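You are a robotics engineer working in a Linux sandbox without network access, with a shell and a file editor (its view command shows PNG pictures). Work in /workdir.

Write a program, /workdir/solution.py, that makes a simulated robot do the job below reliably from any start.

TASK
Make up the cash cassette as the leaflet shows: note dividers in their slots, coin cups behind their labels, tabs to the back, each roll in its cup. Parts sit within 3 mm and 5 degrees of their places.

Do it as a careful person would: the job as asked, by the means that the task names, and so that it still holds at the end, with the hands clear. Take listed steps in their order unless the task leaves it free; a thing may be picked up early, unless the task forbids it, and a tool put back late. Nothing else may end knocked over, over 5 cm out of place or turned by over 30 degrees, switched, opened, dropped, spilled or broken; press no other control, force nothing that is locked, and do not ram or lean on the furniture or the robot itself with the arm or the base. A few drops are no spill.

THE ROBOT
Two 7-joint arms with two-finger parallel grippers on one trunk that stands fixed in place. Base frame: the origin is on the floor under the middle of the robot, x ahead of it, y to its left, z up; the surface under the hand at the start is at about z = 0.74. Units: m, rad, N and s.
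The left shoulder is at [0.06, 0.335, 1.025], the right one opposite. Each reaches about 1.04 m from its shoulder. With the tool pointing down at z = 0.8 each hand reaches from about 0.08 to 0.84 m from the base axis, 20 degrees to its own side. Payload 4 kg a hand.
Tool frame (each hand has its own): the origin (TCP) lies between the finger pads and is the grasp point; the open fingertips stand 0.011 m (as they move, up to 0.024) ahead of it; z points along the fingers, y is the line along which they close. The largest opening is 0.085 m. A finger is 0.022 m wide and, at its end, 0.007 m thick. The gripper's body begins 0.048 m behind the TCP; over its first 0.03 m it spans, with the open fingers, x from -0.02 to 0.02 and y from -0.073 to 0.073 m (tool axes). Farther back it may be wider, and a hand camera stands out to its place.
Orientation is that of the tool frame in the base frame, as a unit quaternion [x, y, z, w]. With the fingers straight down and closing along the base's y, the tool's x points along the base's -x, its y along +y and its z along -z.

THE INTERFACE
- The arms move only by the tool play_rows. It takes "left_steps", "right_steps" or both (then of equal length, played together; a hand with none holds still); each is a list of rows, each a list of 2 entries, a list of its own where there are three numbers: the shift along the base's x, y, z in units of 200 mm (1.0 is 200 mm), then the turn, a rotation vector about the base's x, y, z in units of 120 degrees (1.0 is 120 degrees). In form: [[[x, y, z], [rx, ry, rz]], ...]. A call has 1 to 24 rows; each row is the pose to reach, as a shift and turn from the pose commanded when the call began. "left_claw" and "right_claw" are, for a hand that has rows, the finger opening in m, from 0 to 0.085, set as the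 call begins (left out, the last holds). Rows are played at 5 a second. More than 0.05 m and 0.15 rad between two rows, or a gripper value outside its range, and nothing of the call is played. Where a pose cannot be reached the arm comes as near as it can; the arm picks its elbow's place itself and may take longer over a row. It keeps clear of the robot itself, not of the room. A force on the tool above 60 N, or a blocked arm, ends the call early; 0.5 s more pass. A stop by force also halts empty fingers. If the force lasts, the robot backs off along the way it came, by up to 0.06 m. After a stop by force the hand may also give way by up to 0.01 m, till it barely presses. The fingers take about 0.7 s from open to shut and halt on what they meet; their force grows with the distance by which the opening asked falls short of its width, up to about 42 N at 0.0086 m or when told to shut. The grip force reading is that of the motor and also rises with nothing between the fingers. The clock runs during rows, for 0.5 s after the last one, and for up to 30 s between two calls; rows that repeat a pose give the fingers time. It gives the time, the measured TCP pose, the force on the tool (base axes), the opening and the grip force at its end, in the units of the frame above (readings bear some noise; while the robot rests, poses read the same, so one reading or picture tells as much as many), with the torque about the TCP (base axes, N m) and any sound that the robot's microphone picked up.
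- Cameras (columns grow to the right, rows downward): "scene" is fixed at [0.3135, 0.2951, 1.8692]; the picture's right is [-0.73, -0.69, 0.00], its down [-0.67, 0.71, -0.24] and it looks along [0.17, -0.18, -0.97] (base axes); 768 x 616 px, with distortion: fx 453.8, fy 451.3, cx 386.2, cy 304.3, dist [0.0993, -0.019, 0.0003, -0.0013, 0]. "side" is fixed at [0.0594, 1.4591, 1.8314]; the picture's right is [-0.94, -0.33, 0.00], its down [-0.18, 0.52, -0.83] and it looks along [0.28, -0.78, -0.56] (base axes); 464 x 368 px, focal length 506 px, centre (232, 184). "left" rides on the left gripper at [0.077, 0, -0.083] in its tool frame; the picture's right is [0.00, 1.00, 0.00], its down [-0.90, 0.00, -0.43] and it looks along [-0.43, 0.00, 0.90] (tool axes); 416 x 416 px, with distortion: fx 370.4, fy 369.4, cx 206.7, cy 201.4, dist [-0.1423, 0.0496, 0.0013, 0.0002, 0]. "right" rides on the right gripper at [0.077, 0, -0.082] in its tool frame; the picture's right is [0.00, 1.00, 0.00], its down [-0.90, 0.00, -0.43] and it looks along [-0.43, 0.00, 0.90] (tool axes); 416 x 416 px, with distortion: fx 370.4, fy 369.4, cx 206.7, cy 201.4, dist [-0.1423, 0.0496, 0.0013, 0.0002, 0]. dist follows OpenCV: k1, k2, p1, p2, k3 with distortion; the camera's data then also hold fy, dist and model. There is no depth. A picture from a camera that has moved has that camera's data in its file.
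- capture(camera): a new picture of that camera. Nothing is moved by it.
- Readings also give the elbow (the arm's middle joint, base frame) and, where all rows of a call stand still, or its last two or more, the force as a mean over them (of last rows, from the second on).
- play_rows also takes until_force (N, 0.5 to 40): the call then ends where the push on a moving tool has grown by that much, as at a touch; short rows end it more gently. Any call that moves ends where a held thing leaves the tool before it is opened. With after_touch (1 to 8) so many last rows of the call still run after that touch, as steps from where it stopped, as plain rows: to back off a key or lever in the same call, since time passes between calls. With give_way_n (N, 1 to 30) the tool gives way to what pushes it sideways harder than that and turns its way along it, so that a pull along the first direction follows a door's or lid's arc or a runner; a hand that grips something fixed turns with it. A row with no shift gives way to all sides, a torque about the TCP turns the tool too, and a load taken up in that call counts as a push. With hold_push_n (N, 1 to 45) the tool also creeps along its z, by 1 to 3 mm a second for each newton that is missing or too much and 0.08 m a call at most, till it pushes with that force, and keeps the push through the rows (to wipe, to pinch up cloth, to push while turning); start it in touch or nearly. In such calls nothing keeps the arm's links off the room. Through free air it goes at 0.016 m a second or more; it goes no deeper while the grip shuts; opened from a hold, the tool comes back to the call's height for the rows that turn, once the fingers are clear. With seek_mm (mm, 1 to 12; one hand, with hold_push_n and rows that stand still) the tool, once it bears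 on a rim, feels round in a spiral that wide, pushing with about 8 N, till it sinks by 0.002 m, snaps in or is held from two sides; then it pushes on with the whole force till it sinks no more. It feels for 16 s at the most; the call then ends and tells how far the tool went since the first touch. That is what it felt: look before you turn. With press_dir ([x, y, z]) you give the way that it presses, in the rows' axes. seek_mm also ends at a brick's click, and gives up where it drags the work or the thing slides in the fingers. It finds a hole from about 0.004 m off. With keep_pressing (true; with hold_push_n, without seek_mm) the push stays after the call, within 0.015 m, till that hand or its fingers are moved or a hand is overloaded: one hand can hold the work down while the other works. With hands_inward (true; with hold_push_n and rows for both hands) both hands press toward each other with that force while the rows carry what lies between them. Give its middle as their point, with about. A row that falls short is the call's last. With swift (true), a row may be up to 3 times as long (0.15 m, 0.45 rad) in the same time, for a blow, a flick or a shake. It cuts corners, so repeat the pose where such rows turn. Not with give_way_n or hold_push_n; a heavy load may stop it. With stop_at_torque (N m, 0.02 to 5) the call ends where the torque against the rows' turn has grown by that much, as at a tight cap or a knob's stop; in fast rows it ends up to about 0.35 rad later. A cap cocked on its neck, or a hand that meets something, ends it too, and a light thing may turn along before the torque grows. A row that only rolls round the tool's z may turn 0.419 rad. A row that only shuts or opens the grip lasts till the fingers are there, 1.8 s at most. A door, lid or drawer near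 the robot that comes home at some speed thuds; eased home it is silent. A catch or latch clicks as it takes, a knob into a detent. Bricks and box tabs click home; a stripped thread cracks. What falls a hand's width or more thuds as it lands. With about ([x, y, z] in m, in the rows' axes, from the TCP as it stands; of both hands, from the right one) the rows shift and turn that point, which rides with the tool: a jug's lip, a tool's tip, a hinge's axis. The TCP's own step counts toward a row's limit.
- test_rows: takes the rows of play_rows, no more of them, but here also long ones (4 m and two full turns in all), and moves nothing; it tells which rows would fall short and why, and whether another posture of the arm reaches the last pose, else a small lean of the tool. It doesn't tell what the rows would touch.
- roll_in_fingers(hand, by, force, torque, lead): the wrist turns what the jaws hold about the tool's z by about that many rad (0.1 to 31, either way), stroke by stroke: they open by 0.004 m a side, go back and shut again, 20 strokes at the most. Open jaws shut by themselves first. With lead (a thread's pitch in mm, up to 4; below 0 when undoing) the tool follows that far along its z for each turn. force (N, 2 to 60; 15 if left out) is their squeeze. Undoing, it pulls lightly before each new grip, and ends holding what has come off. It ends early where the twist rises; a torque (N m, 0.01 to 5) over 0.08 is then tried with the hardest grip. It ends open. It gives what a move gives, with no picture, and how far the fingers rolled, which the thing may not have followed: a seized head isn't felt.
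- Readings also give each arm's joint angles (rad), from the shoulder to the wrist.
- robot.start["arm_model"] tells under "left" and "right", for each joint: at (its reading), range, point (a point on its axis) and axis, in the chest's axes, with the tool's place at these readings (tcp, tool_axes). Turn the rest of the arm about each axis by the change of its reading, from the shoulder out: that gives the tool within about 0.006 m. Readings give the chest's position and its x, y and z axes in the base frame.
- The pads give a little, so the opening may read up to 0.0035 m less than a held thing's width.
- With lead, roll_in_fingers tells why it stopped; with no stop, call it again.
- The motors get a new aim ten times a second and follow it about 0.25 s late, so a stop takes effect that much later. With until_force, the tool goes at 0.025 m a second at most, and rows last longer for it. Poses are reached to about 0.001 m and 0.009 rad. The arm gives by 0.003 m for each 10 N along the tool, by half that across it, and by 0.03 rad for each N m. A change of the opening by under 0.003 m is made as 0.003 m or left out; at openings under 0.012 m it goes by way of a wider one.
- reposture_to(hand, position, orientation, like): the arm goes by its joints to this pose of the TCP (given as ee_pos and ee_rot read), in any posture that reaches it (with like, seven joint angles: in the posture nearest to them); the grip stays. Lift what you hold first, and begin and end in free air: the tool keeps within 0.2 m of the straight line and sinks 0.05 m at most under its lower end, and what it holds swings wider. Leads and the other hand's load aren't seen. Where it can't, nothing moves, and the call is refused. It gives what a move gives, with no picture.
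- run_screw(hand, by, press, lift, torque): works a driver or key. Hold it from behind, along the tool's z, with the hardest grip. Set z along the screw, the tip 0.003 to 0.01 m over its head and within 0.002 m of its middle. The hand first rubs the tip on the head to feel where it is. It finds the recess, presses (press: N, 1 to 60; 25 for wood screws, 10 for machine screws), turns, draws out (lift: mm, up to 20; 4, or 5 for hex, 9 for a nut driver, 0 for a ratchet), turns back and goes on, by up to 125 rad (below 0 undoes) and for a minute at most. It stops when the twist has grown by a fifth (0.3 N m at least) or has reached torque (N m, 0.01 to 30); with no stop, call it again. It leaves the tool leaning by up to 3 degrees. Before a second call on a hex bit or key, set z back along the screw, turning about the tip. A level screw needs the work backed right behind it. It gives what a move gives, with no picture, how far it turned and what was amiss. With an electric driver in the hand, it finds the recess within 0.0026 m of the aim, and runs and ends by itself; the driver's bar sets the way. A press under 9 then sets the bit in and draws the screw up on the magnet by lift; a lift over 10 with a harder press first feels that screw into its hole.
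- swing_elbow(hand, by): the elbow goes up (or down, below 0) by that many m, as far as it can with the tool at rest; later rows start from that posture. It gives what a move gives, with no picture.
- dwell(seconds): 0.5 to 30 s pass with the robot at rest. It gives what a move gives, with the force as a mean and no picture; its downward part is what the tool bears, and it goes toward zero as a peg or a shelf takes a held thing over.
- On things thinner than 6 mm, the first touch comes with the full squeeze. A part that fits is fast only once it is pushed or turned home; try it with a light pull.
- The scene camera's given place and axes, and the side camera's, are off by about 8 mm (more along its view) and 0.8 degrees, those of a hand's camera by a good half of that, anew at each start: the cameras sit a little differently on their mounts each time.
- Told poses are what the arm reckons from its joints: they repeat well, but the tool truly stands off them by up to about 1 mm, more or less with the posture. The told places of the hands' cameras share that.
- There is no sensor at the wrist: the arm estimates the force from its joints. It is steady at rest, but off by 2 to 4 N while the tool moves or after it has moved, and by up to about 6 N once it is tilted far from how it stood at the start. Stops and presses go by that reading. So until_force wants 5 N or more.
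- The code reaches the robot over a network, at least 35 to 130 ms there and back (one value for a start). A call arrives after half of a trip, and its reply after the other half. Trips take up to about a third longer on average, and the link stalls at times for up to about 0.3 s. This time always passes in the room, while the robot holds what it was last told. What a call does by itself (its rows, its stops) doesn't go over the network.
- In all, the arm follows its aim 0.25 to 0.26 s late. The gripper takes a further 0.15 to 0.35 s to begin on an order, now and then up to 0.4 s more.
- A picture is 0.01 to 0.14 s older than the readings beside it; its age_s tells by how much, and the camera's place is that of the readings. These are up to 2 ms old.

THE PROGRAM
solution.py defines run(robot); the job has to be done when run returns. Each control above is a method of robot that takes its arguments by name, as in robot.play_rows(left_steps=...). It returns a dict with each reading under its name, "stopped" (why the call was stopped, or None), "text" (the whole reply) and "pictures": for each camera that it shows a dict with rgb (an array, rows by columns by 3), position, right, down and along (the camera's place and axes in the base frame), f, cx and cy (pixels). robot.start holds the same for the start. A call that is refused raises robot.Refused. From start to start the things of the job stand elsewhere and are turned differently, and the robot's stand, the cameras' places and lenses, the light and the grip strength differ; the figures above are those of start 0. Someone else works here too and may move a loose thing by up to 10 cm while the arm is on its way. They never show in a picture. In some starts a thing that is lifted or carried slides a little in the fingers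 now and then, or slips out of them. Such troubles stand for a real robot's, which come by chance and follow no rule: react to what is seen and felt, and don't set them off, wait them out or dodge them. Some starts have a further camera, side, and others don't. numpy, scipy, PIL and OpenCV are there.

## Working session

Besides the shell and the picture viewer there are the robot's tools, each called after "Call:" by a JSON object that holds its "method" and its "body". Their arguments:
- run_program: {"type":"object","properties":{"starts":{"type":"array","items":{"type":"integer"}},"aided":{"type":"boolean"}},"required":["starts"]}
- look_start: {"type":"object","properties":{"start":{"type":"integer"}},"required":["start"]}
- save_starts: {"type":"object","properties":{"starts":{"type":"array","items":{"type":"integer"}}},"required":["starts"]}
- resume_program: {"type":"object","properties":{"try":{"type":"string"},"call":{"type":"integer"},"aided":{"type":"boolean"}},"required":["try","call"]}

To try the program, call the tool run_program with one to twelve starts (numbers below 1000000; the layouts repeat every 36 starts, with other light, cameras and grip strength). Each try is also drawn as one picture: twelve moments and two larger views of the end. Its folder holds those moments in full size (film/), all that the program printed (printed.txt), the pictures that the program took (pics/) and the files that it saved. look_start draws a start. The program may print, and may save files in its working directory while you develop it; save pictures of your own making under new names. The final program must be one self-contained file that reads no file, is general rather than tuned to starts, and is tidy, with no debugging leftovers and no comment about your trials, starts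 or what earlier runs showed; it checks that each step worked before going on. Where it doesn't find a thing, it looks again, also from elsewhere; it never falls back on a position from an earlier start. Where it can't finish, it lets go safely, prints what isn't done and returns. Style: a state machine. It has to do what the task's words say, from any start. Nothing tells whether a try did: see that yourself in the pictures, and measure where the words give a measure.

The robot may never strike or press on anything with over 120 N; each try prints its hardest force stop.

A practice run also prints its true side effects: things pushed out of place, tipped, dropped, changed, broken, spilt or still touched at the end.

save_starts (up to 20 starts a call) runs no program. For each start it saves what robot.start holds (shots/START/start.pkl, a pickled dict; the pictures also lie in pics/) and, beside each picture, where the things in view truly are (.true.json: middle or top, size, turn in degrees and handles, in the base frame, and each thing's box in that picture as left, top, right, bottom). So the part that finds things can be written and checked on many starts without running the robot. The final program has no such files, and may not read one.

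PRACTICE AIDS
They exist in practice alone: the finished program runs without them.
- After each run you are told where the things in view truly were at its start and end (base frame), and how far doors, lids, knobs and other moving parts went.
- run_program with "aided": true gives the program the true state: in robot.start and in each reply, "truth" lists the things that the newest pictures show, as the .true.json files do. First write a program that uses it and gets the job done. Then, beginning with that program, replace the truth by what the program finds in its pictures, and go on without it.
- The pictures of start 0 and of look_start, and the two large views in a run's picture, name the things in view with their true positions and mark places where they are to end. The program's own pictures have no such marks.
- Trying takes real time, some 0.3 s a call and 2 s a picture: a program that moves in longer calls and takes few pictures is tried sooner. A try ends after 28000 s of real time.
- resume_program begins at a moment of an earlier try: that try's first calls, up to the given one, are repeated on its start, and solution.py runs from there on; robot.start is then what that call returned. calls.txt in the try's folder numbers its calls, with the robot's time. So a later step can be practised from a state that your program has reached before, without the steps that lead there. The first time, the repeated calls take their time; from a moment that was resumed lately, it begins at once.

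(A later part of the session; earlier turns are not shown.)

Call:
{"method": "run_program", "body": {"starts": [216,229,236,239,242,244,247,249,250], "aided": true}}

```text
start 216: the program ran to its end; ended at 480 s after 191 calls; force stops 0; side effects: none; picture: runs/020_start216/film.png
truly, at the start (base frame, m): note divider middle [0.723, -0.311, 0.769], turned -127.0 degrees; note divider middle [0.748, -0.33, 0.769], turned -127.0 degrees; note divider middle [0.774, -0.349, 0.769], turned -127.0 degrees; one cent cup middle [0.645, 0.301, 0.767], turned -88.0 degrees; two cent cup middle [0.465, 0.457, 0.767], turned -68.0 degrees; five cent cup middle [0.499, 0.364, 0.767], turned -90.0 degrees; ten cent cup middle [0.461, 0.239, 0.767], turned -95.0 degrees; twenty cent cup middle [0.721, 0.374, 0.767], turned -87.0 degrees; fifty cent cup middle [0.634, 0.485, 0.767], turned -95.0 degrees; one euro cup middle [0.485, 0.302, 0.767], turned -89.0 degrees; two euro cup middle [0.65, 0.23, 0.767], turned -97.0 degrees; one cent roll middle [0.461, -0.36, 0.758], turned -97.0 degrees; two cent roll middle [0.566, -0.422, 0.76], turned -97.0 degrees; five cent roll middle [0.584, -0.274, 0.761], turned -97.0 degrees; ten cent roll middle [0.467, -0.309, 0.76], turned -97.0 degrees; twenty cent roll middle [0.572, -0.373, 0.761], turned -97.0 degrees
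truly, at the end (base frame, m): note divider middle [0.647, -0.088, 0.771], turned -180.0 degrees; note divider middle [0.646, 0.0, 0.771], turned -180.0 degrees; note divider middle [0.646, 0.088, 0.771], turned -180.0 degrees; one cent cup middle [0.645, 0.301, 0.767], turned -88.0 degrees; two cent cup middle [0.465, 0.457, 0.767], turned -68.0 degrees; five cent cup middle [0.499, 0.364, 0.767], turned -90.0 degrees; ten cent cup middle [0.461, 0.239, 0.767], turned -95.0 degrees; twenty cent cup middle [0.721, 0.374, 0.767], turned -87.0 degrees; fifty cent cup middle [0.634, 0.485, 0.767], turned -95.0 degrees; one euro cup middle [0.485, 0.302, 0.767], turned -89.0 degrees; two euro cup middle [0.65, 0.23, 0.767], turned -97.0 degrees; one cent roll middle [0.461, -0.36, 0.758], turned -97.0 degrees; two cent roll middle [0.566, -0.422, 0.76], turned -97.0 degrees; five cent roll middle [0.583, -0.274, 0.761], turned -97.0 degrees; ten cent roll middle [0.467, -0.309, 0.76], turned -97.0 degrees; twenty cent roll middle [0.572, -0.373, 0.761], turned -97.0 degrees
The cassette is made up.
t480 rightD:d; middleD:d; leftD:dH

start 229: the program ran to its end; ended at 746 s after 263 calls; force stops 0; side effects: none; picture: runs/020_start229/film.png
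truly, at the start (base frame, m): note divider middle [0.785, -0.287, 0.769], turned -113.0 degrees; note divider middle [0.814, -0.3, 0.769], turned -113.0 degrees; note divider middle [0.844, -0.313, 0.769], turned -113.0 degrees; one cent cup middle [0.683, 0.307, 0.767], turned -87.0 degrees; two cent cup middle [0.519, 0.435, 0.767], turned -90.0 degrees; five cent cup middle [0.542, 0.362, 0.767], turned -89.0 degrees; ten cent cup middle [0.547, 0.236, 0.767], turned -85.0 degrees; twenty cent cup middle [0.68, 0.372, 0.767], turned -87.0 degrees; fifty cent cup middle [0.668, 0.452, 0.767], turned -106.0 degrees; one euro cup middle [0.527, 0.301, 0.767], turned -91.0 degrees; two euro cup middle [0.739, 0.231, 0.767], turned -88.0 degrees; one cent roll middle [0.526, -0.333, 0.758], turned -88.0 degrees; two cent roll middle [0.639, -0.378, 0.76], turned -88.0 degrees; five cent roll middle [0.635, -0.228, 0.761], turned -88.0 degrees; ten cent roll middle [0.524, -0.281, 0.76], turned -88.0 degrees; twenty cent roll middle [0.638, -0.328, 0.761], turned -88.0 degrees
truly, at the end (base frame, m): note divider middle [0.696, -0.085, 0.771], turned -180.0 degrees; note divider middle [0.696, 0.003, 0.771], turned 0.0 degrees; note divider middle [0.696, 0.091, 0.771], turned -180.0 degrees; one cent cup middle [0.683, 0.307, 0.767], turned -87.0 degrees; two cent cup middle [0.519, 0.435, 0.767], turned -90.0 degrees; five cent cup middle [0.542, 0.362, 0.767], turned -89.0 degrees; ten cent cup middle [0.547, 0.236, 0.767], turned -85.0 degrees; twenty cent cup middle [0.68, 0.372, 0.767], turned -87.0 degrees; fifty cent cup middle [0.668, 0.452, 0.767], turned -106.0 degrees; one euro cup middle [0.527, 0.301, 0.767], turned -91.0 degrees; two euro cup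 middle [0.739, 0.231, 0.767], turned -88.0 degrees; one cent roll middle [0.524, -0.332, 0.758], turned -89.0 degrees; two cent roll middle [0.637, -0.378, 0.76], turned -89.0 degrees; five cent roll middle [0.627, -0.228, 0.761], turned -89.0 degrees; ten cent roll middle [0.523, -0.28, 0.76], turned -89.0 degrees; twenty cent roll middle [0.636, -0.328, 0.761], turned -89.0 degrees
The cassette is made up.
t746 rightD:d; middleD:dH; leftD:dngndH

start 236: the program ran to its end; ended at 572 s after 216 calls; force stops 0; side effects: none; picture: runs/020_start236/film.png
truly, at the start (base frame, m): note divider middle [0.756, -0.272, 0.769], turned -76.0 degrees; note divider middle [0.787, -0.264, 0.769], turned -76.0 degrees; note divider middle [0.818, -0.256, 0.769], turned -76.0 degrees; one cent cup middle [0.701, 0.357, 0.767], turned -92.0 degrees; two cent cup middle [0.475, 0.538, 0.767], turned -106.0 degrees; five cent cup middle [0.491, 0.439, 0.767], turned -99.0 degrees; ten cent cup middle [0.493, 0.281, 0.767], turned -90.0 degrees; twenty cent cup middle [0.645, 0.421, 0.767], turned -89.0 degrees; fifty cent cup middle [0.677, 0.506, 0.767], turned -96.0 degrees; one euro cup middle [0.562, 0.355, 0.767], turned -90.0 degrees; two euro cup middle [0.629, 0.284, 0.767], turned -97.0 degrees; one cent roll middle [0.475, -0.3, 0.758], turned -94.0 degrees; two cent roll middle [0.583, -0.357, 0.76], turned -94.0 degrees; five cent roll middle [0.594, -0.208, 0.761], turned -94.0 degrees; ten cent roll middle [0.479, -0.249, 0.76], turned -94.0 degrees; twenty cent roll middle [0.587, -0.307, 0.761], turned -94.0 degrees
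truly, at the end (base frame, m): note divider middle [0.646, -0.038, 0.771], turned 0.0 degrees; note divider middle [0.646, 0.05, 0.771], turned 0.0 degrees; note divider middle [0.646, 0.138, 0.771], turned 0.0 degrees; one cent cup middle [0.701, 0.357, 0.767], turned -92.0 degrees; two cent cup middle [0.475, 0.538, 0.767], turned -106.0 degrees; five cent cup middle [0.491, 0.439, 0.767], turned -99.0 degrees; ten cent cup middle [0.493, 0.281, 0.767], turned -90.0 degrees; twenty cent cup middle [0.645, 0.421, 0.767], turned -89.0 degrees; fifty cent cup middle [0.677, 0.506, 0.767], turned -96.0 degrees; one euro cup middle [0.562, 0.355, 0.767], turned -90.0 degrees; two euro cup middle [0.629, 0.284, 0.767], turned -97.0 degrees; one cent roll middle [0.475, -0.3, 0.758], turned -94.0 degrees; two cent roll middle [0.583, -0.357, 0.76], turned -94.0 degrees; five cent roll middle [0.594, -0.208, 0.761], turned -94.0 degrees; ten cent roll middle [0.479, -0.249, 0.76], turned -94.0 degrees; twenty cent roll middle [0.587, -0.307, 0.761], turned -94.0 degrees
The cassette is made up.
t572 rightD:dH; middleD:dH; leftD:pd

start 239: the program ran to its end; ended at 702 s after 249 calls; force stops 0; side effects: none; picture: runs/020_start239/film.png
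truly, at the start (base frame, m): note divider middle [0.821, -0.348, 0.769], turned -79.0 degrees; note divider middle [0.852, -0.341, 0.769], turned -79.0 degrees; note divider middle [0.883, -0.335, 0.769], turned -79.0 degrees; one cent cup middle [0.728, 0.298, 0.767], turned -86.0 degrees; two cent cup middle [0.585, 0.474, 0.767], turned 62.0 degrees; five cent cup middle [0.596, 0.364, 0.767], turned -88.0 degrees; ten cent cup middle [0.593, 0.24, 0.767], turned -87.0 degrees; twenty cent cup middle [0.836, 0.373, 0.767], turned -91.0 degrees; fifty cent cup middle [0.729, 0.46, 0.767], turned -78.0 degrees; one euro cup middle [0.585, 0.302, 0.767], turned -89.0 degrees; two euro cup middle [0.73, 0.232, 0.767], turned -93.0 degrees; one cent roll middle [0.563, -0.372, 0.758], turned -88.0 degrees; two cent roll middle [0.677, -0.417, 0.76], turned -88.0 degrees; five cent roll middle [0.671, -0.267, 0.761], turned -88.0 degrees; ten cent roll middle [0.561, -0.321, 0.76], turned -88.0 degrees; twenty cent roll middle [0.675, -0.367, 0.761], turned -88.0 degrees
truly, at the end (base frame, m): note divider middle [0.747, -0.087, 0.771], turned 0.0 degrees; note divider middle [0.747, 0.001, 0.771], turned 0.0 degrees; note divider middle [0.747, 0.088, 0.771], turned -180.0 degrees; one cent cup middle [0.728, 0.298, 0.767], turned -86.0 degrees; two cent cup middle [0.585, 0.474, 0.767], turned 62.0 degrees; five cent cup middle [0.596, 0.364, 0.767], turned -88.0 degrees; ten cent cup middle [0.593, 0.24, 0.767], turned -87.0 degrees; twenty cent cup middle [0.836, 0.373, 0.767], turned -91.0 degrees; fifty cent cup middle [0.729, 0.46, 0.767], turned -78.0 degrees; one euro cup middle [0.585, 0.302, 0.767], turned -89.0 degrees; two euro cup middle [0.73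, 0.232, 0.767], turned -93.0 degrees; one cent roll middle [0.563, -0.372, 0.758], turned -88.0 degrees; two cent roll middle [0.677, -0.417, 0.76], turned -88.0 degrees; five cent roll middle [0.671, -0.268, 0.761], turned -88.0 degrees; ten cent roll middle [0.561, -0.321, 0.76], turned -88.0 degrees; twenty cent roll middle [0.674, -0.368, 0.761], turned -88.0 degrees
The cassette is made up.
t702 rightD:pd; middleD:d; leftD:ddggHb

start 242: the program ran to its end; ended at 588 s after 224 calls; force stops 0; side effects: none; picture: runs/020_start242/film.png
truly, at the start (base frame, m): note divider middle [0.684, -0.343, 0.769], turned -58.0 degrees; note divider middle [0.712, -0.327, 0.769], turned -58.0 degrees; note divider middle [0.739, -0.31, 0.769], turned -58.0 degrees; one cent cup middle [0.569, 0.304, 0.767], turned -86.0 degrees; two cent cup middle [0.448, 0.477, 0.767], turned -96.0 degrees; five cent cup middle [0.426, 0.394, 0.767], turned -74.0 degrees; ten cent cup middle [0.416, 0.233, 0.767], turned -104.0 degrees; twenty cent cup middle [0.571, 0.388, 0.767], turned -79.0 degrees; fifty cent cup middle [0.666, 0.456, 0.767], turned 88.0 degrees; one euro cup middle [0.432, 0.312, 0.767], turned -87.0 degrees; two euro cup middle [0.627, 0.227, 0.767], turned -92.0 degrees; one cent roll middle [0.417, -0.35, 0.758], turned -86.0 degrees; two cent roll middle [0.532, -0.39, 0.76], turned -86.0 degrees; five cent roll middle [0.521, -0.241, 0.761], turned -86.0 degrees; ten cent roll middle [0.413, -0.299, 0.76], turned -86.0 degrees; twenty cent roll middle [0.528, -0.341, 0.761], turned -86.0 degrees
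truly, at the end (base frame, m): note divider middle [0.597, -0.088, 0.771], turned 0.0 degrees; note divider middle [0.597, 0.0, 0.771], turned 0.0 degrees; note divider middle [0.596, 0.088, 0.771], turned 0.0 degrees; one cent cup middle [0.569, 0.304, 0.767], turned -86.0 degrees; two cent cup middle [0.448, 0.477, 0.767], turned -96.0 degrees; five cent cup middle [0.426, 0.394, 0.767], turned -74.0 degrees; ten cent cup middle [0.416, 0.233, 0.767], turned -104.0 degrees; twenty cent cup middle [0.571, 0.388, 0.767], turned -79.0 degrees; fifty cent cup middle [0.666, 0.456, 0.767], turned 88.0 degrees; one euro cup middle [0.432, 0.312, 0.767], turned -87.0 degrees; two euro cup middle [0.627, 0.227, 0.767], turned -92.0 degrees; one cent roll middle [0.417, -0.35, 0.758], turned -86.0 degrees; two cent roll middle [0.532, -0.39, 0.76], turned -86.0 degrees; five cent roll middle [0.521, -0.241, 0.761], turned -86.0 degrees; ten cent roll middle [0.413, -0.299, 0.76], turned -86.0 degrees; twenty cent roll middle [0.528, -0.341, 0.761], turned -86.0 degrees
The cassette is made up.
t588 rightD:dH; middleD:dH; leftD:dH

start 244: the program ran to its end; ended at 555 s after 218 calls; force stops 0; side effects: none; picture: runs/020_start244/film.png
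truly, at the start (base frame, m): note divider middle [0.792, -0.377, 0.769], turned -60.0 degrees; note divider middle [0.819, -0.361, 0.769], turned -60.0 degrees; note divider middle [0.847, -0.345, 0.769], turned -60.0 degrees; one cent cup middle [0.666, 0.251, 0.767], turned -85.0 degrees; two cent cup middle [0.487, 0.43, 0.767], turned -112.0 degrees; five cent cup middle [0.499, 0.348, 0.767], turned -94.0 degrees; ten cent cup middle [0.485, 0.186, 0.767], turned -97.0 degrees; twenty cent cup middle [0.649, 0.326, 0.767], turned -81.0 degrees; fifty cent cup middle [0.709, 0.419, 0.767], turned -84.0 degrees; one euro cup middle [0.461, 0.273, 0.767], turned -88.0 degrees; two euro cup middle [0.627, 0.187, 0.767], turned -86.0 degrees; one cent roll middle [0.478, -0.416, 0.758], turned -91.0 degrees; two cent roll middle [0.589, -0.467, 0.76], turned -91.0 degrees; five cent roll middle [0.592, -0.317, 0.761], turned -91.0 degrees; ten cent roll middle [0.479, -0.364, 0.76], turned -91.0 degrees; twenty cent roll middle [0.59, -0.417, 0.761], turned -91.0 degrees
truly, at the end (base frame, m): note divider middle [0.647, -0.137, 0.771], turned -180.0 degrees; note divider middle [0.646, -0.05, 0.771], turned 0.0 degrees; note divider middle [0.647, 0.038, 0.771], turned -180.0 degrees; one cent cup middle [0.666, 0.251, 0.767], turned -85.0 degrees; two cent cup middle [0.487, 0.43, 0.767], turned -112.0 degrees; five cent cup middle [0.499, 0.348, 0.767], turned -94.0 degrees; ten cent cup middle [0.485, 0.186, 0.767], turned -97.0 degrees; twenty cent cup middle [0.649, 0.326, 0.767], turned -81.0 degrees; fifty cent cup middle [0.709, 0.419, 0.767], turned -84.0 degrees; one euro cup middle [0.461, 0.273, 0.767], turned -88.0 degrees; two euro cup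 middle [0.627, 0.187, 0.767], turned -86.0 degrees; one cent roll middle [0.478, -0.416, 0.758], turned -91.0 degrees; two cent roll middle [0.589, -0.467, 0.76], turned -91.0 degrees; five cent roll middle [0.592, -0.317, 0.761], turned -91.0 degrees; ten cent roll middle [0.479, -0.364, 0.76], turned -91.0 degrees; twenty cent roll middle [0.59, -0.417, 0.761], turned -91.0 degrees
The cassette is made up.
t555 rightD:dH; middleD:dH; leftD:dH

start 247: the program ran to its end; ended at 559 s after 222 calls; force stops 0; side effects: none; picture: runs/020_start247/film.png
truly, at the start (base frame, m): note divider middle [0.75, -0.377, 0.769], turned -105.0 degrees; note divider middle [0.781, -0.385, 0.769], turned -105.0 degrees; note divider middle [0.812, -0.394, 0.769], turned -105.0 degrees; one cent cup middle [0.709, 0.242, 0.767], turned -90.0 degrees; two cent cup middle [0.525, 0.419, 0.767], turned 45.0 degrees; five cent cup middle [0.561, 0.328, 0.767], turned -90.0 degrees; ten cent cup middle [0.52, 0.179, 0.767], turned -85.0 degrees; twenty cent cup middle [0.732, 0.314, 0.767], turned -90.0 degrees; fifty cent cup middle [0.701, 0.421, 0.767], turned -105.0 degrees; one euro cup middle [0.542, 0.253, 0.767], turned -85.0 degrees; two euro cup middle [0.669, 0.177, 0.767], turned -92.0 degrees; one cent roll middle [0.53, -0.421, 0.758], turned -88.0 degrees; two cent roll middle [0.644, -0.465, 0.76], turned -88.0 degrees; five cent roll middle [0.638, -0.315, 0.761], turned -88.0 degrees; ten cent roll middle [0.528, -0.369, 0.76], turned -88.0 degrees; twenty cent roll middle [0.642, -0.415, 0.761], turned -88.0 degrees
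truly, at the end (base frame, m): note divider middle [0.697, -0.138, 0.771], turned -180.0 degrees; note divider middle [0.697, -0.05, 0.771], turned 0.0 degrees; note divider middle [0.696, 0.038, 0.771], turned -180.0 degrees; one cent cup middle [0.709, 0.242, 0.767], turned -90.0 degrees; two cent cup middle [0.525, 0.419, 0.767], turned 45.0 degrees; five cent cup middle [0.561, 0.328, 0.767], turned -90.0 degrees; ten cent cup middle [0.52, 0.179, 0.767], turned -85.0 degrees; twenty cent cup middle [0.732, 0.314, 0.767], turned -90.0 degrees; fifty cent cup middle [0.701, 0.421, 0.767], turned -105.0 degrees; one euro cup middle [0.542, 0.253, 0.767], turned -85.0 degrees; two euro cup middle [0.669, 0.177, 0.767], turned -92.0 degrees; one cent roll middle [0.53, -0.421, 0.758], turned -88.0 degrees; two cent roll middle [0.644, -0.465, 0.76], turned -88.0 degrees; five cent roll middle [0.638, -0.315, 0.761], turned -88.0 degrees; ten cent roll middle [0.528, -0.369, 0.76], turned -88.0 degrees; twenty cent roll middle [0.642, -0.415, 0.761], turned -88.0 degrees
The cassette is made up.
t559 rightD:d; middleD:dH; leftD:pdH

start 249: the program ran to its end; ended at 607 s after 230 calls; force stops 0; side effects: none; picture: runs/020_start249/film.png
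truly, at the start (base frame, m): note divider middle [0.635, -0.314, 0.769], turned -79.0 degrees; note divider middle [0.667, -0.308, 0.769], turned -79.0 degrees; note divider middle [0.698, -0.302, 0.769], turned -79.0 degrees; one cent cup middle [0.585, 0.302, 0.767], turned -87.0 degrees; two cent cup middle [0.442, 0.484, 0.767], turned -92.0 degrees; five cent cup middle [0.427, 0.401, 0.767], turned -74.0 degrees; ten cent cup middle [0.41, 0.225, 0.767], turned -88.0 degrees; twenty cent cup middle [0.618, 0.364, 0.767], turned -87.0 degrees; fifty cent cup middle [0.579, 0.486, 0.767], turned -90.0 degrees; one euro cup middle [0.451, 0.288, 0.767], turned -91.0 degrees; two euro cup middle [0.598, 0.232, 0.767], turned -102.0 degrees; one cent roll middle [0.412, -0.331, 0.758], turned -91.0 degrees; two cent roll middle [0.524, -0.38, 0.76], turned -91.0 degrees; five cent roll middle [0.525, -0.231, 0.761], turned -91.0 degrees; ten cent roll middle [0.413, -0.28, 0.76], turned -91.0 degrees; twenty cent roll middle [0.524, -0.331, 0.761], turned -91.0 degrees
truly, at the end (base frame, m): note divider middle [0.596, -0.088, 0.771], turned 0.0 degrees; note divider middle [0.596, 0.0, 0.771], turned 180.0 degrees; note divider middle [0.597, 0.088, 0.771], turned 180.0 degrees; one cent cup middle [0.585, 0.302, 0.767], turned -87.0 degrees; two cent cup middle [0.442, 0.484, 0.767], turned -92.0 degrees; five cent cup middle [0.427, 0.401, 0.767], turned -74.0 degrees; ten cent cup middle [0.41, 0.225, 0.767], turned -88.0 degrees; twenty cent cup middle [0.618, 0.364, 0.767], turned -87.0 degrees; fifty cent cup middle [0.579, 0.486, 0.767], turned -90.0 degrees; one euro cup middle [0.451, 0.288, 0.767], turned -91.0 degrees; two euro cup middle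 [0.598, 0.232, 0.767], turned -102.0 degrees; one cent roll middle [0.412, -0.331, 0.758], turned -91.0 degrees; two cent roll middle [0.524, -0.38, 0.76], turned -91.0 degrees; five cent roll middle [0.524, -0.231, 0.761], turned -91.0 degrees; ten cent roll middle [0.413, -0.28, 0.76], turned -91.0 degrees; twenty cent roll middle [0.524, -0.331, 0.761], turned -91.0 degrees
The cassette is made up.
t607 rightD:dnH; middleD:d; leftD:dH

start 250: the program ran to its end; ended at 800 s after 271 calls; force stops 0; side effects: none; picture: runs/020_start250/film.png
truly, at the start (base frame, m): note divider middle [0.758, -0.284, 0.769], turned -108.0 degrees; note divider middle [0.789, -0.294, 0.769], turned -108.0 degrees; note divider middle [0.819, -0.304, 0.769], turned -108.0 degrees; one cent cup middle [0.726, 0.355, 0.767], turned -93.0 degrees; two cent cup middle [0.549, 0.495, 0.767], turned 99.0 degrees; five cent cup middle [0.545, 0.424, 0.767], turned -87.0 degrees; ten cent cup middle [0.544, 0.276, 0.767], turned -97.0 degrees; twenty cent cup middle [0.713, 0.428, 0.767], turned -85.0 degrees; fifty cent cup middle [0.692, 0.518, 0.767], turned -106.0 degrees; one euro cup middle [0.534, 0.351, 0.767], turned -75.0 degrees; two euro cup middle [0.707, 0.279, 0.767], turned -95.0 degrees; one cent roll middle [0.524, -0.323, 0.758], turned -90.0 degrees; two cent roll middle [0.636, -0.37, 0.76], turned -90.0 degrees; five cent roll middle [0.635, -0.221, 0.761], turned -90.0 degrees; ten cent roll middle [0.523, -0.271, 0.76], turned -90.0 degrees; twenty cent roll middle [0.636, -0.321, 0.761], turned -90.0 degrees
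truly, at the end (base frame, m): note divider middle [0.696, -0.038, 0.771], turned -180.0 degrees; note divider middle [0.696, 0.05, 0.771], turned -180.0 degrees; note divider middle [0.696, 0.138, 0.771], turned 0.0 degrees; one cent cup middle [0.726, 0.355, 0.767], turned -93.0 degrees; two cent cup middle [0.549, 0.495, 0.767], turned 99.0 degrees; five cent cup middle [0.545, 0.424, 0.767], turned -87.0 degrees; ten cent cup middle [0.544, 0.276, 0.767], turned -97.0 degrees; twenty cent cup middle [0.713, 0.428, 0.767], turned -85.0 degrees; fifty cent cup middle [0.692, 0.518, 0.767], turned -106.0 degrees; one euro cup middle [0.534, 0.351, 0.767], turned -75.0 degrees; two euro cup middle [0.707, 0.279, 0.767], turned -95.0 degrees; one cent roll middle [0.524, -0.323, 0.758], turned -90.0 degrees; two cent roll middle [0.636, -0.371, 0.76], turned -90.0 degrees; five cent roll middle [0.635, -0.221, 0.761], turned -90.0 degrees; ten cent roll middle [0.523, -0.272, 0.76], turned -90.0 degrees; twenty cent roll middle [0.636, -0.321, 0.761], turned -90.0 degrees
The cassette is made up.
t800 rightD:dnnnH; middleD:d; leftD:dnH
```

```bash
cd /workdir; ls; ls src dev; wc -l src/*; cat dev/build.sh; cat dev/hook.py; cat dev/drop.py
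```

```text
dev
log.txt
pics
runs
shots
solution.py
src
start0
view
dev:
ba.py
base.py
build.sh
cal.pkl
cal.py
cal2.pkl
ck.py
col.py
dbg.py
det.py
drop.py
dropd.py
e.py
ed.py
eg.py
fs.py
geo.py
geo2.py
hook.py
lay.pkl
lay.py
leaf.py
lg
lib.py
mg.py
mont.py
noplan.py
orth2.py
ortho.py
reg.py
rv.py
sim.py
sim2.py
src_015
src_017
t.py
t2.py
tri.py
why.py
x.py

src:
10_geometry.py
20_shapes.py
30_vision.py
40_arm.py
50_things.py
60_scene.py
70_planning.py
80_job.py
   137 src/10_geometry.py
   162 src/20_shapes.py
   415 src/30_vision.py
   156 src/40_arm.py
   283 src/50_things.py
   282 src/60_scene.py
   349 src/70_planning.py
   472 src/80_job.py
  2256 total
#!/bin/bash
cd /workdir; cat src/[0-9]*.py > solution.py
if [ "$1" != final ]; then python3 - "$1" <<'PY'
import sys
h=open('/workdir/dev/hook.py').read()
open('/workdir/solution.py','a').write(h.replace('#EXTRA',open(sys.argv[1]).read() if sys.argv[1] else ''))
PY
fi
python3 -c "import runpy; runpy.run_path('/workdir/solution.py')" && wc -l solution.py


# ================= development hooks
import pickle as _pk, time as _time, traceback as _tb
np.set_printoptions(suppress=True,precision=1,linewidth=200)
_log=open('log.txt','w',buffering=1); _N={'view':0,'call':0,'job':None,'truth':None}
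def LOG(*a): print(*a,file=_log)
_NAMES=dict(zip(COINS,['one cent','two cent','five cent','ten cent','twenty cent','fifty cent','one euro','two euro']))
def _six(p): return untwist(p)/[MM,MM,MM,DEG,DEG,DEG]
def _truths(thing):
    n='note divider' if isinstance(thing,Divider) else _NAMES[thing.name.rsplit(' ',1)[0]]+' '+thing.name.rsplit(' ',1)[1]
    return [t for t in _N['truth'] or [] if t['name']==n] or [t for t in _N.get('last',{}).values() if t['name']==n]
def _vs_truth(thing,pose):
    T=_N['truth']
    if not T or pose is None: return ''
    n='note divider' if isinstance(thing,Divider) else _NAMES[thing.name.rsplit(' ',1)[0]]+' '+thing.name.rsplit(' ',1)[1]
    c=carry(pose,thing.shape.bounds.mean(0)); T=[t for t in T if t['name']==n]
    if not T: return ''
    t=min(T,key=lambda t:np.linalg.norm(c-t['centre']))
    return 'err%s yaw%.0f tilt%s'%((c-t['centre'])/MM,wrap(heading(pose)/DEG-t['yaw']-90*(n[0]!='n'),thing.turns*10),t['tilt'])
class _Robot:
    def __init__(s,r): s._r=r; s.start=r.start; s.Refused=r.Refused
    def __getattr__(s,n):
        f=getattr(s._r,n)
        def g(**k):
            _N['call']+=1
            try: o=f(**k)
            except s.Refused as e: LOG('   REFUSED',n,e); raise
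            if o.get('truth'): _N['truth']=o['truth']; _N.setdefault('last',{}).update({t['name']:t for t in o['truth']})
            if n=='capture': _N['pic']=o['pictures'][k['camera']]
            elif o.get('stopped') or 'reach' in o['text'] or 'sound' in o['text'].lower() or 'heard' in o['text'].lower():
                LOG('   #%d'%_N['call'],'STOP',o.get('stopped'),'|',' '.join(l for l in o['text'].split('\n') if not l.startswith(('left_','right_','chest','time_s')))[:300])
            if n=='reposture_to': LOG('   reposture',k['hand'])
            return o
        return g
def _wrap(cls,name,after):
    f=getattr(cls,name)
    def g(self,*a,**k):
        r=f(self,*a,**k); after(self,r,*a,**k); return r
    setattr(cls,name,g)
def _a_look(arm,v):
    _N['view']+=1; v.n=_N['view']; p=dict(_N['pic'],position=v.told[:3,3].copy()); rgb=p.pop('rgb')
    cv2.imwrite('v%03d.jpg'%v.n,np.asarray(rgb)[...,::-1],[cv2.IMWRITE_JPEG_QUALITY,97,cv2.IMWRITE_JPEG_SAMPLING_FACTOR,cv2.IMWRITE_JPEG_SAMPLING_FACTOR_444])
    _N.setdefault('views',{})[v.n]=dict(pic=p,tool=arm.pose,opening=arm.opening,arm=arm.name,truth=_N['truth'],call=_N['call'])
_wrap(Arm,'look',_a_look)
def _a_feel(arm,r,*goals,**k):
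    if not r: LOG('   feel stop: off',(arm.pose[:3,3]-goals[-1][:3,3])/MM,'F',arm.read('contact_force'),'w %.1f'%(arm.opening/MM))
_wrap(Arm,'feel',_a_feel)
_wrap(Arm,'set_fingers',lambda arm,r,o:LOG('   fingers %.0f: w %.1f f %.0f F'%(o/MM,arm.opening/MM,arm.read('grip_force')),arm.read('contact_force')))
def _a_fit(t,fit,views,poses,span,others,guesses=1,play=0.):
    J=_N['job']; pose=poses[0]
    if J.thing is t and not t.missing and _N['state'] not in ('hunt','inspect'):
        LOG('   fit v%d q%.2f s%.2f tint%.2f d'%(views[0].n,fit.quality,fit.share,t.tint(views,fit.pose)),_six(inverse(pose)@fit.pose),_vs_truth(t,fit.pose))
        _N.setdefault('fits',[]).append(dict(views=[(v.n,v.told,v.covers) for v in views],name=t.name,start=pose,pose=fit.pose,span=span,play=play,q=fit.quality,state=_N['state'],seat=t.seat,cassette=J.scene.cassette,grasp=J.plan and J.plan.grasp.pose,poses={x.name:x.pose for x in J.scene.things},rack=J.scene.rack))
_wrap(Thing,'fit',_a_fit)
_wrap(Scene,'_sight_cassette',lambda s,f,v,*a:LOG('   %s v%d q%.2f'%('anchor' if f.quality>.55 else 'WEAK CASSETTE',v[0].n,f.quality),_six(inverse(s.middle)@f.pose)))
_wrap(Scene,'follow_rack',lambda s,r,v:LOG('   rack v%d'%v.n,[d.missing for d in s.racked][:1],None if s.rack is None else _six(s.rack)[[0,1,5]],[_vs_truth(d,d.pose) for d in s.racked][:1]))
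_wrap(Scene,'update',lambda s,r,v,things:any(t.missing for t in things) and LOG('   update v%d missing'%v.n,[t.name for t in things if t.missing]))
def _a_cal(J,r,arm):
    LOG('   cal',arm.name,None if r[0] is None else _six(r[0])[[0,1,5]],_six(arm.mount.error),np.round(arm.mount.white*100),r[1])
_wrap(Job,'calibrate_camera',_a_cal)
def _gs(p):
    g=p.grasp; return '%s w%.0f tip%s z%s'%(p.arm.name[0],g.width/MM,np.rint(carry(g.pose,(0,0,tip_reach(g.width)))/MM).astype(int),np.round(g.pose[:3,2],1))
def _snap(s): return dict(poses={x.name:x.pose for x in s.things},flags={x.name:(x.missing,x.stray,x.seated) for x in s.things},racked=[x.name for x in s.racked],rack=s.rack,cassette=s.cassette,middle=s.middle,mat=list(s.mat),leaflet=s.leaflet)
_survey0=Scene.survey
def _survey(s,V,w):
    d=dict(name=w.name,views=[v.n for v in V],before=_snap(s)); r=_survey0(s,V,w); d['after']=_snap(s); _N.setdefault('drops',[]).append(d)
    for t in r:
        if t is w or d['before']['flags'][t.name]!=d['after']['flags'][t.name]:
            LOG('   survey v%d'%V[0].n,t.name,'MISSING' if t.missing else ('seated' if t.seated else 'stray %s up%s'%(np.rint(carry(inverse(s.cassette),t.middle(t.pose))/MM),t.pose[2,:3]))+' q%.2f '%refine(V,t.shape,t.pose,FREE*1e-3,s.parts(t),(2,)).quality+_vs_truth(t,t.pose).split(' yaw')[0])
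    return r
Scene.survey=_survey
def _state(name):
    f=getattr(Job,name)
    def g(J):
        t=_time.process_time(); c=_N['call']; _N['state']=name[3:]
        r=f(J); x=''
        if name=='on_choose' and r in(State.FIND,State.HUNT): LOG('%s try %d #%d t%.0f'%(J.thing.name.upper(),J.thing.tries,c,J.arm.readings['time_s']))
        if J.thing: _N.setdefault('story',{}).setdefault(J.thing.name,[]).append(name[3:]+'>'+r.name)
        if name=='on_plan' and r is State.GRASP:
            x=_gs(J.plan)+(' => '+_gs(J.plan.relay) if J.plan.relay else '')+' cost%.1f'%J.plan.cost
        if name=='on_set_up' and J.scene: x='\n      '.join(['']+[t.name+' '+_vs_truth(t,t.pose) for t in J.scene.things if _vs_truth(t,t.pose)])
        if name=='on_set_up' and J.scene: _N['setup']=_snap(J.scene); LOG('   leaflet',J.scene.leaflet[0] is LEAFLET,_six(inverse(J.scene.middle)@J.scene.leaflet[1]@turn(y=-LEAFLET_LEAN))[[0,1,5]])
        if name=='on_drag': x='stroke%s %s'%(J.drag.stroke/MM,'bear' if J.drag.bearing else 'push')
        if name=='on_check' and J.thing.pose is not None: x='off %.1f mm %.1f deg'%tuple(np.array(J.thing.off_seat())/(MM,DEG))
        if name in('on_lower','on_carry'): x='F%s w%.1f'%(J.arm.read('contact_force'),J.arm.opening/MM)+(' TWISTED %s'%J.arm.read('joint angles') if J.arm.is_twisted() else '')
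        if name not in('on_choose','on_release'): LOG(' %s>%s #%d cpu%.1f'%(name[3:],r.name,_N['call'],_time.process_time()-t),x)
        if name=='on_choose' and J.thing and STOP_AT and J.thing.name==STOP_AT: return State.RETURN_RACK
        return r
    setattr(Job,name,g)
for _n in [n for n in dir(Job) if n.startswith('on_')]: _state(_n)
STOP_AT=None
_CODE={'carry>SET_DOWN':'d','align>SET_DOWN':'a','lower>SET_DOWN':'l','hand_over>SET_DOWN':'X','hand_over>CARRY':'H','grasp>CHOOSE':'g','plan>CHOOSE':'N','check>HUNT':'c','lower>ALIGN':'b','pull_rack>CHOOSE':'p','pull_rack>PLAN':'P','find>HUNT':'F','hunt>CHOOSE':'.','drag>CHOOSE':'n','drag>CHECK':'m','align>SEEK_CASSETTE':'S','check>SEEK_CASSETTE':'s'}
#EXTRA
def run(robot):
    J=None
    try:
        J=_N['job']=Job(_Robot(robot)); J.run()
    except Exception:
        LOG(_tb.format_exc()); print(_tb.format_exc()[-400:])
    if J and J.scene: print('t%.0f'%J.arm.readings['time_s'],'; '.join(n.replace(' note divider','D').replace(' ','')+':'+w for n,e in _N.get('story',{}).items() for w in [''.join(_CODE.get(k,'') for k in e)] if w))
    _pk.dump(dict(setup=_N.get('setup'),drops=_N.get('drops'),views=_N.get('views'),fits=_N.get('fits'),cassette=J.scene and J.scene.cassette,mounts={n:(a.mount.error,a.mount.white) for n,a in J.arms.items()}),open('data.pkl','wb'))
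_rng=None
P_DROP={Divider:.7,Cup:.4,Roll:.3}
_move0=Arm.move
def _move(arm,*goals,**k):
    global _rng
    J=_N['job']
    if not k.get('swift') or J.thing.stray: return _move0(arm,*goals,**k)
    if _rng is None: _rng=np.random.default_rng(int(np.asarray(J.robot.start['pictures']['left']['rgb']).sum()))
    if _rng.random()>P_DROP[type(J.thing)]: return _move0(arm,*goals,**k)
    poses=[]
    for a,b in zip((arm.pose,)+goals,goals):
        if not near(a,b,.1*MM,.001): poses+=arm.leg(a,b,STEADY,.25)+[b]
    poses+=poses[-1:]*3; n=int(_rng.integers(0,len(poses)-3))
    for i in range(0,n,24):
        if not arm._play(poses[i:min(i+24,n)],arm.pose,swift=True): return False
    arm._play(poses[n:n+3],arm.pose,claw=min(J.plan.grasp.width+.003,.085),swift=True)
    _move0(arm,raised(arm.pose,.05),claw=J.plan.grasp.opening); arm.set_fingers(0); LOG('   DROP')
    return False
Arm.move=_move
```

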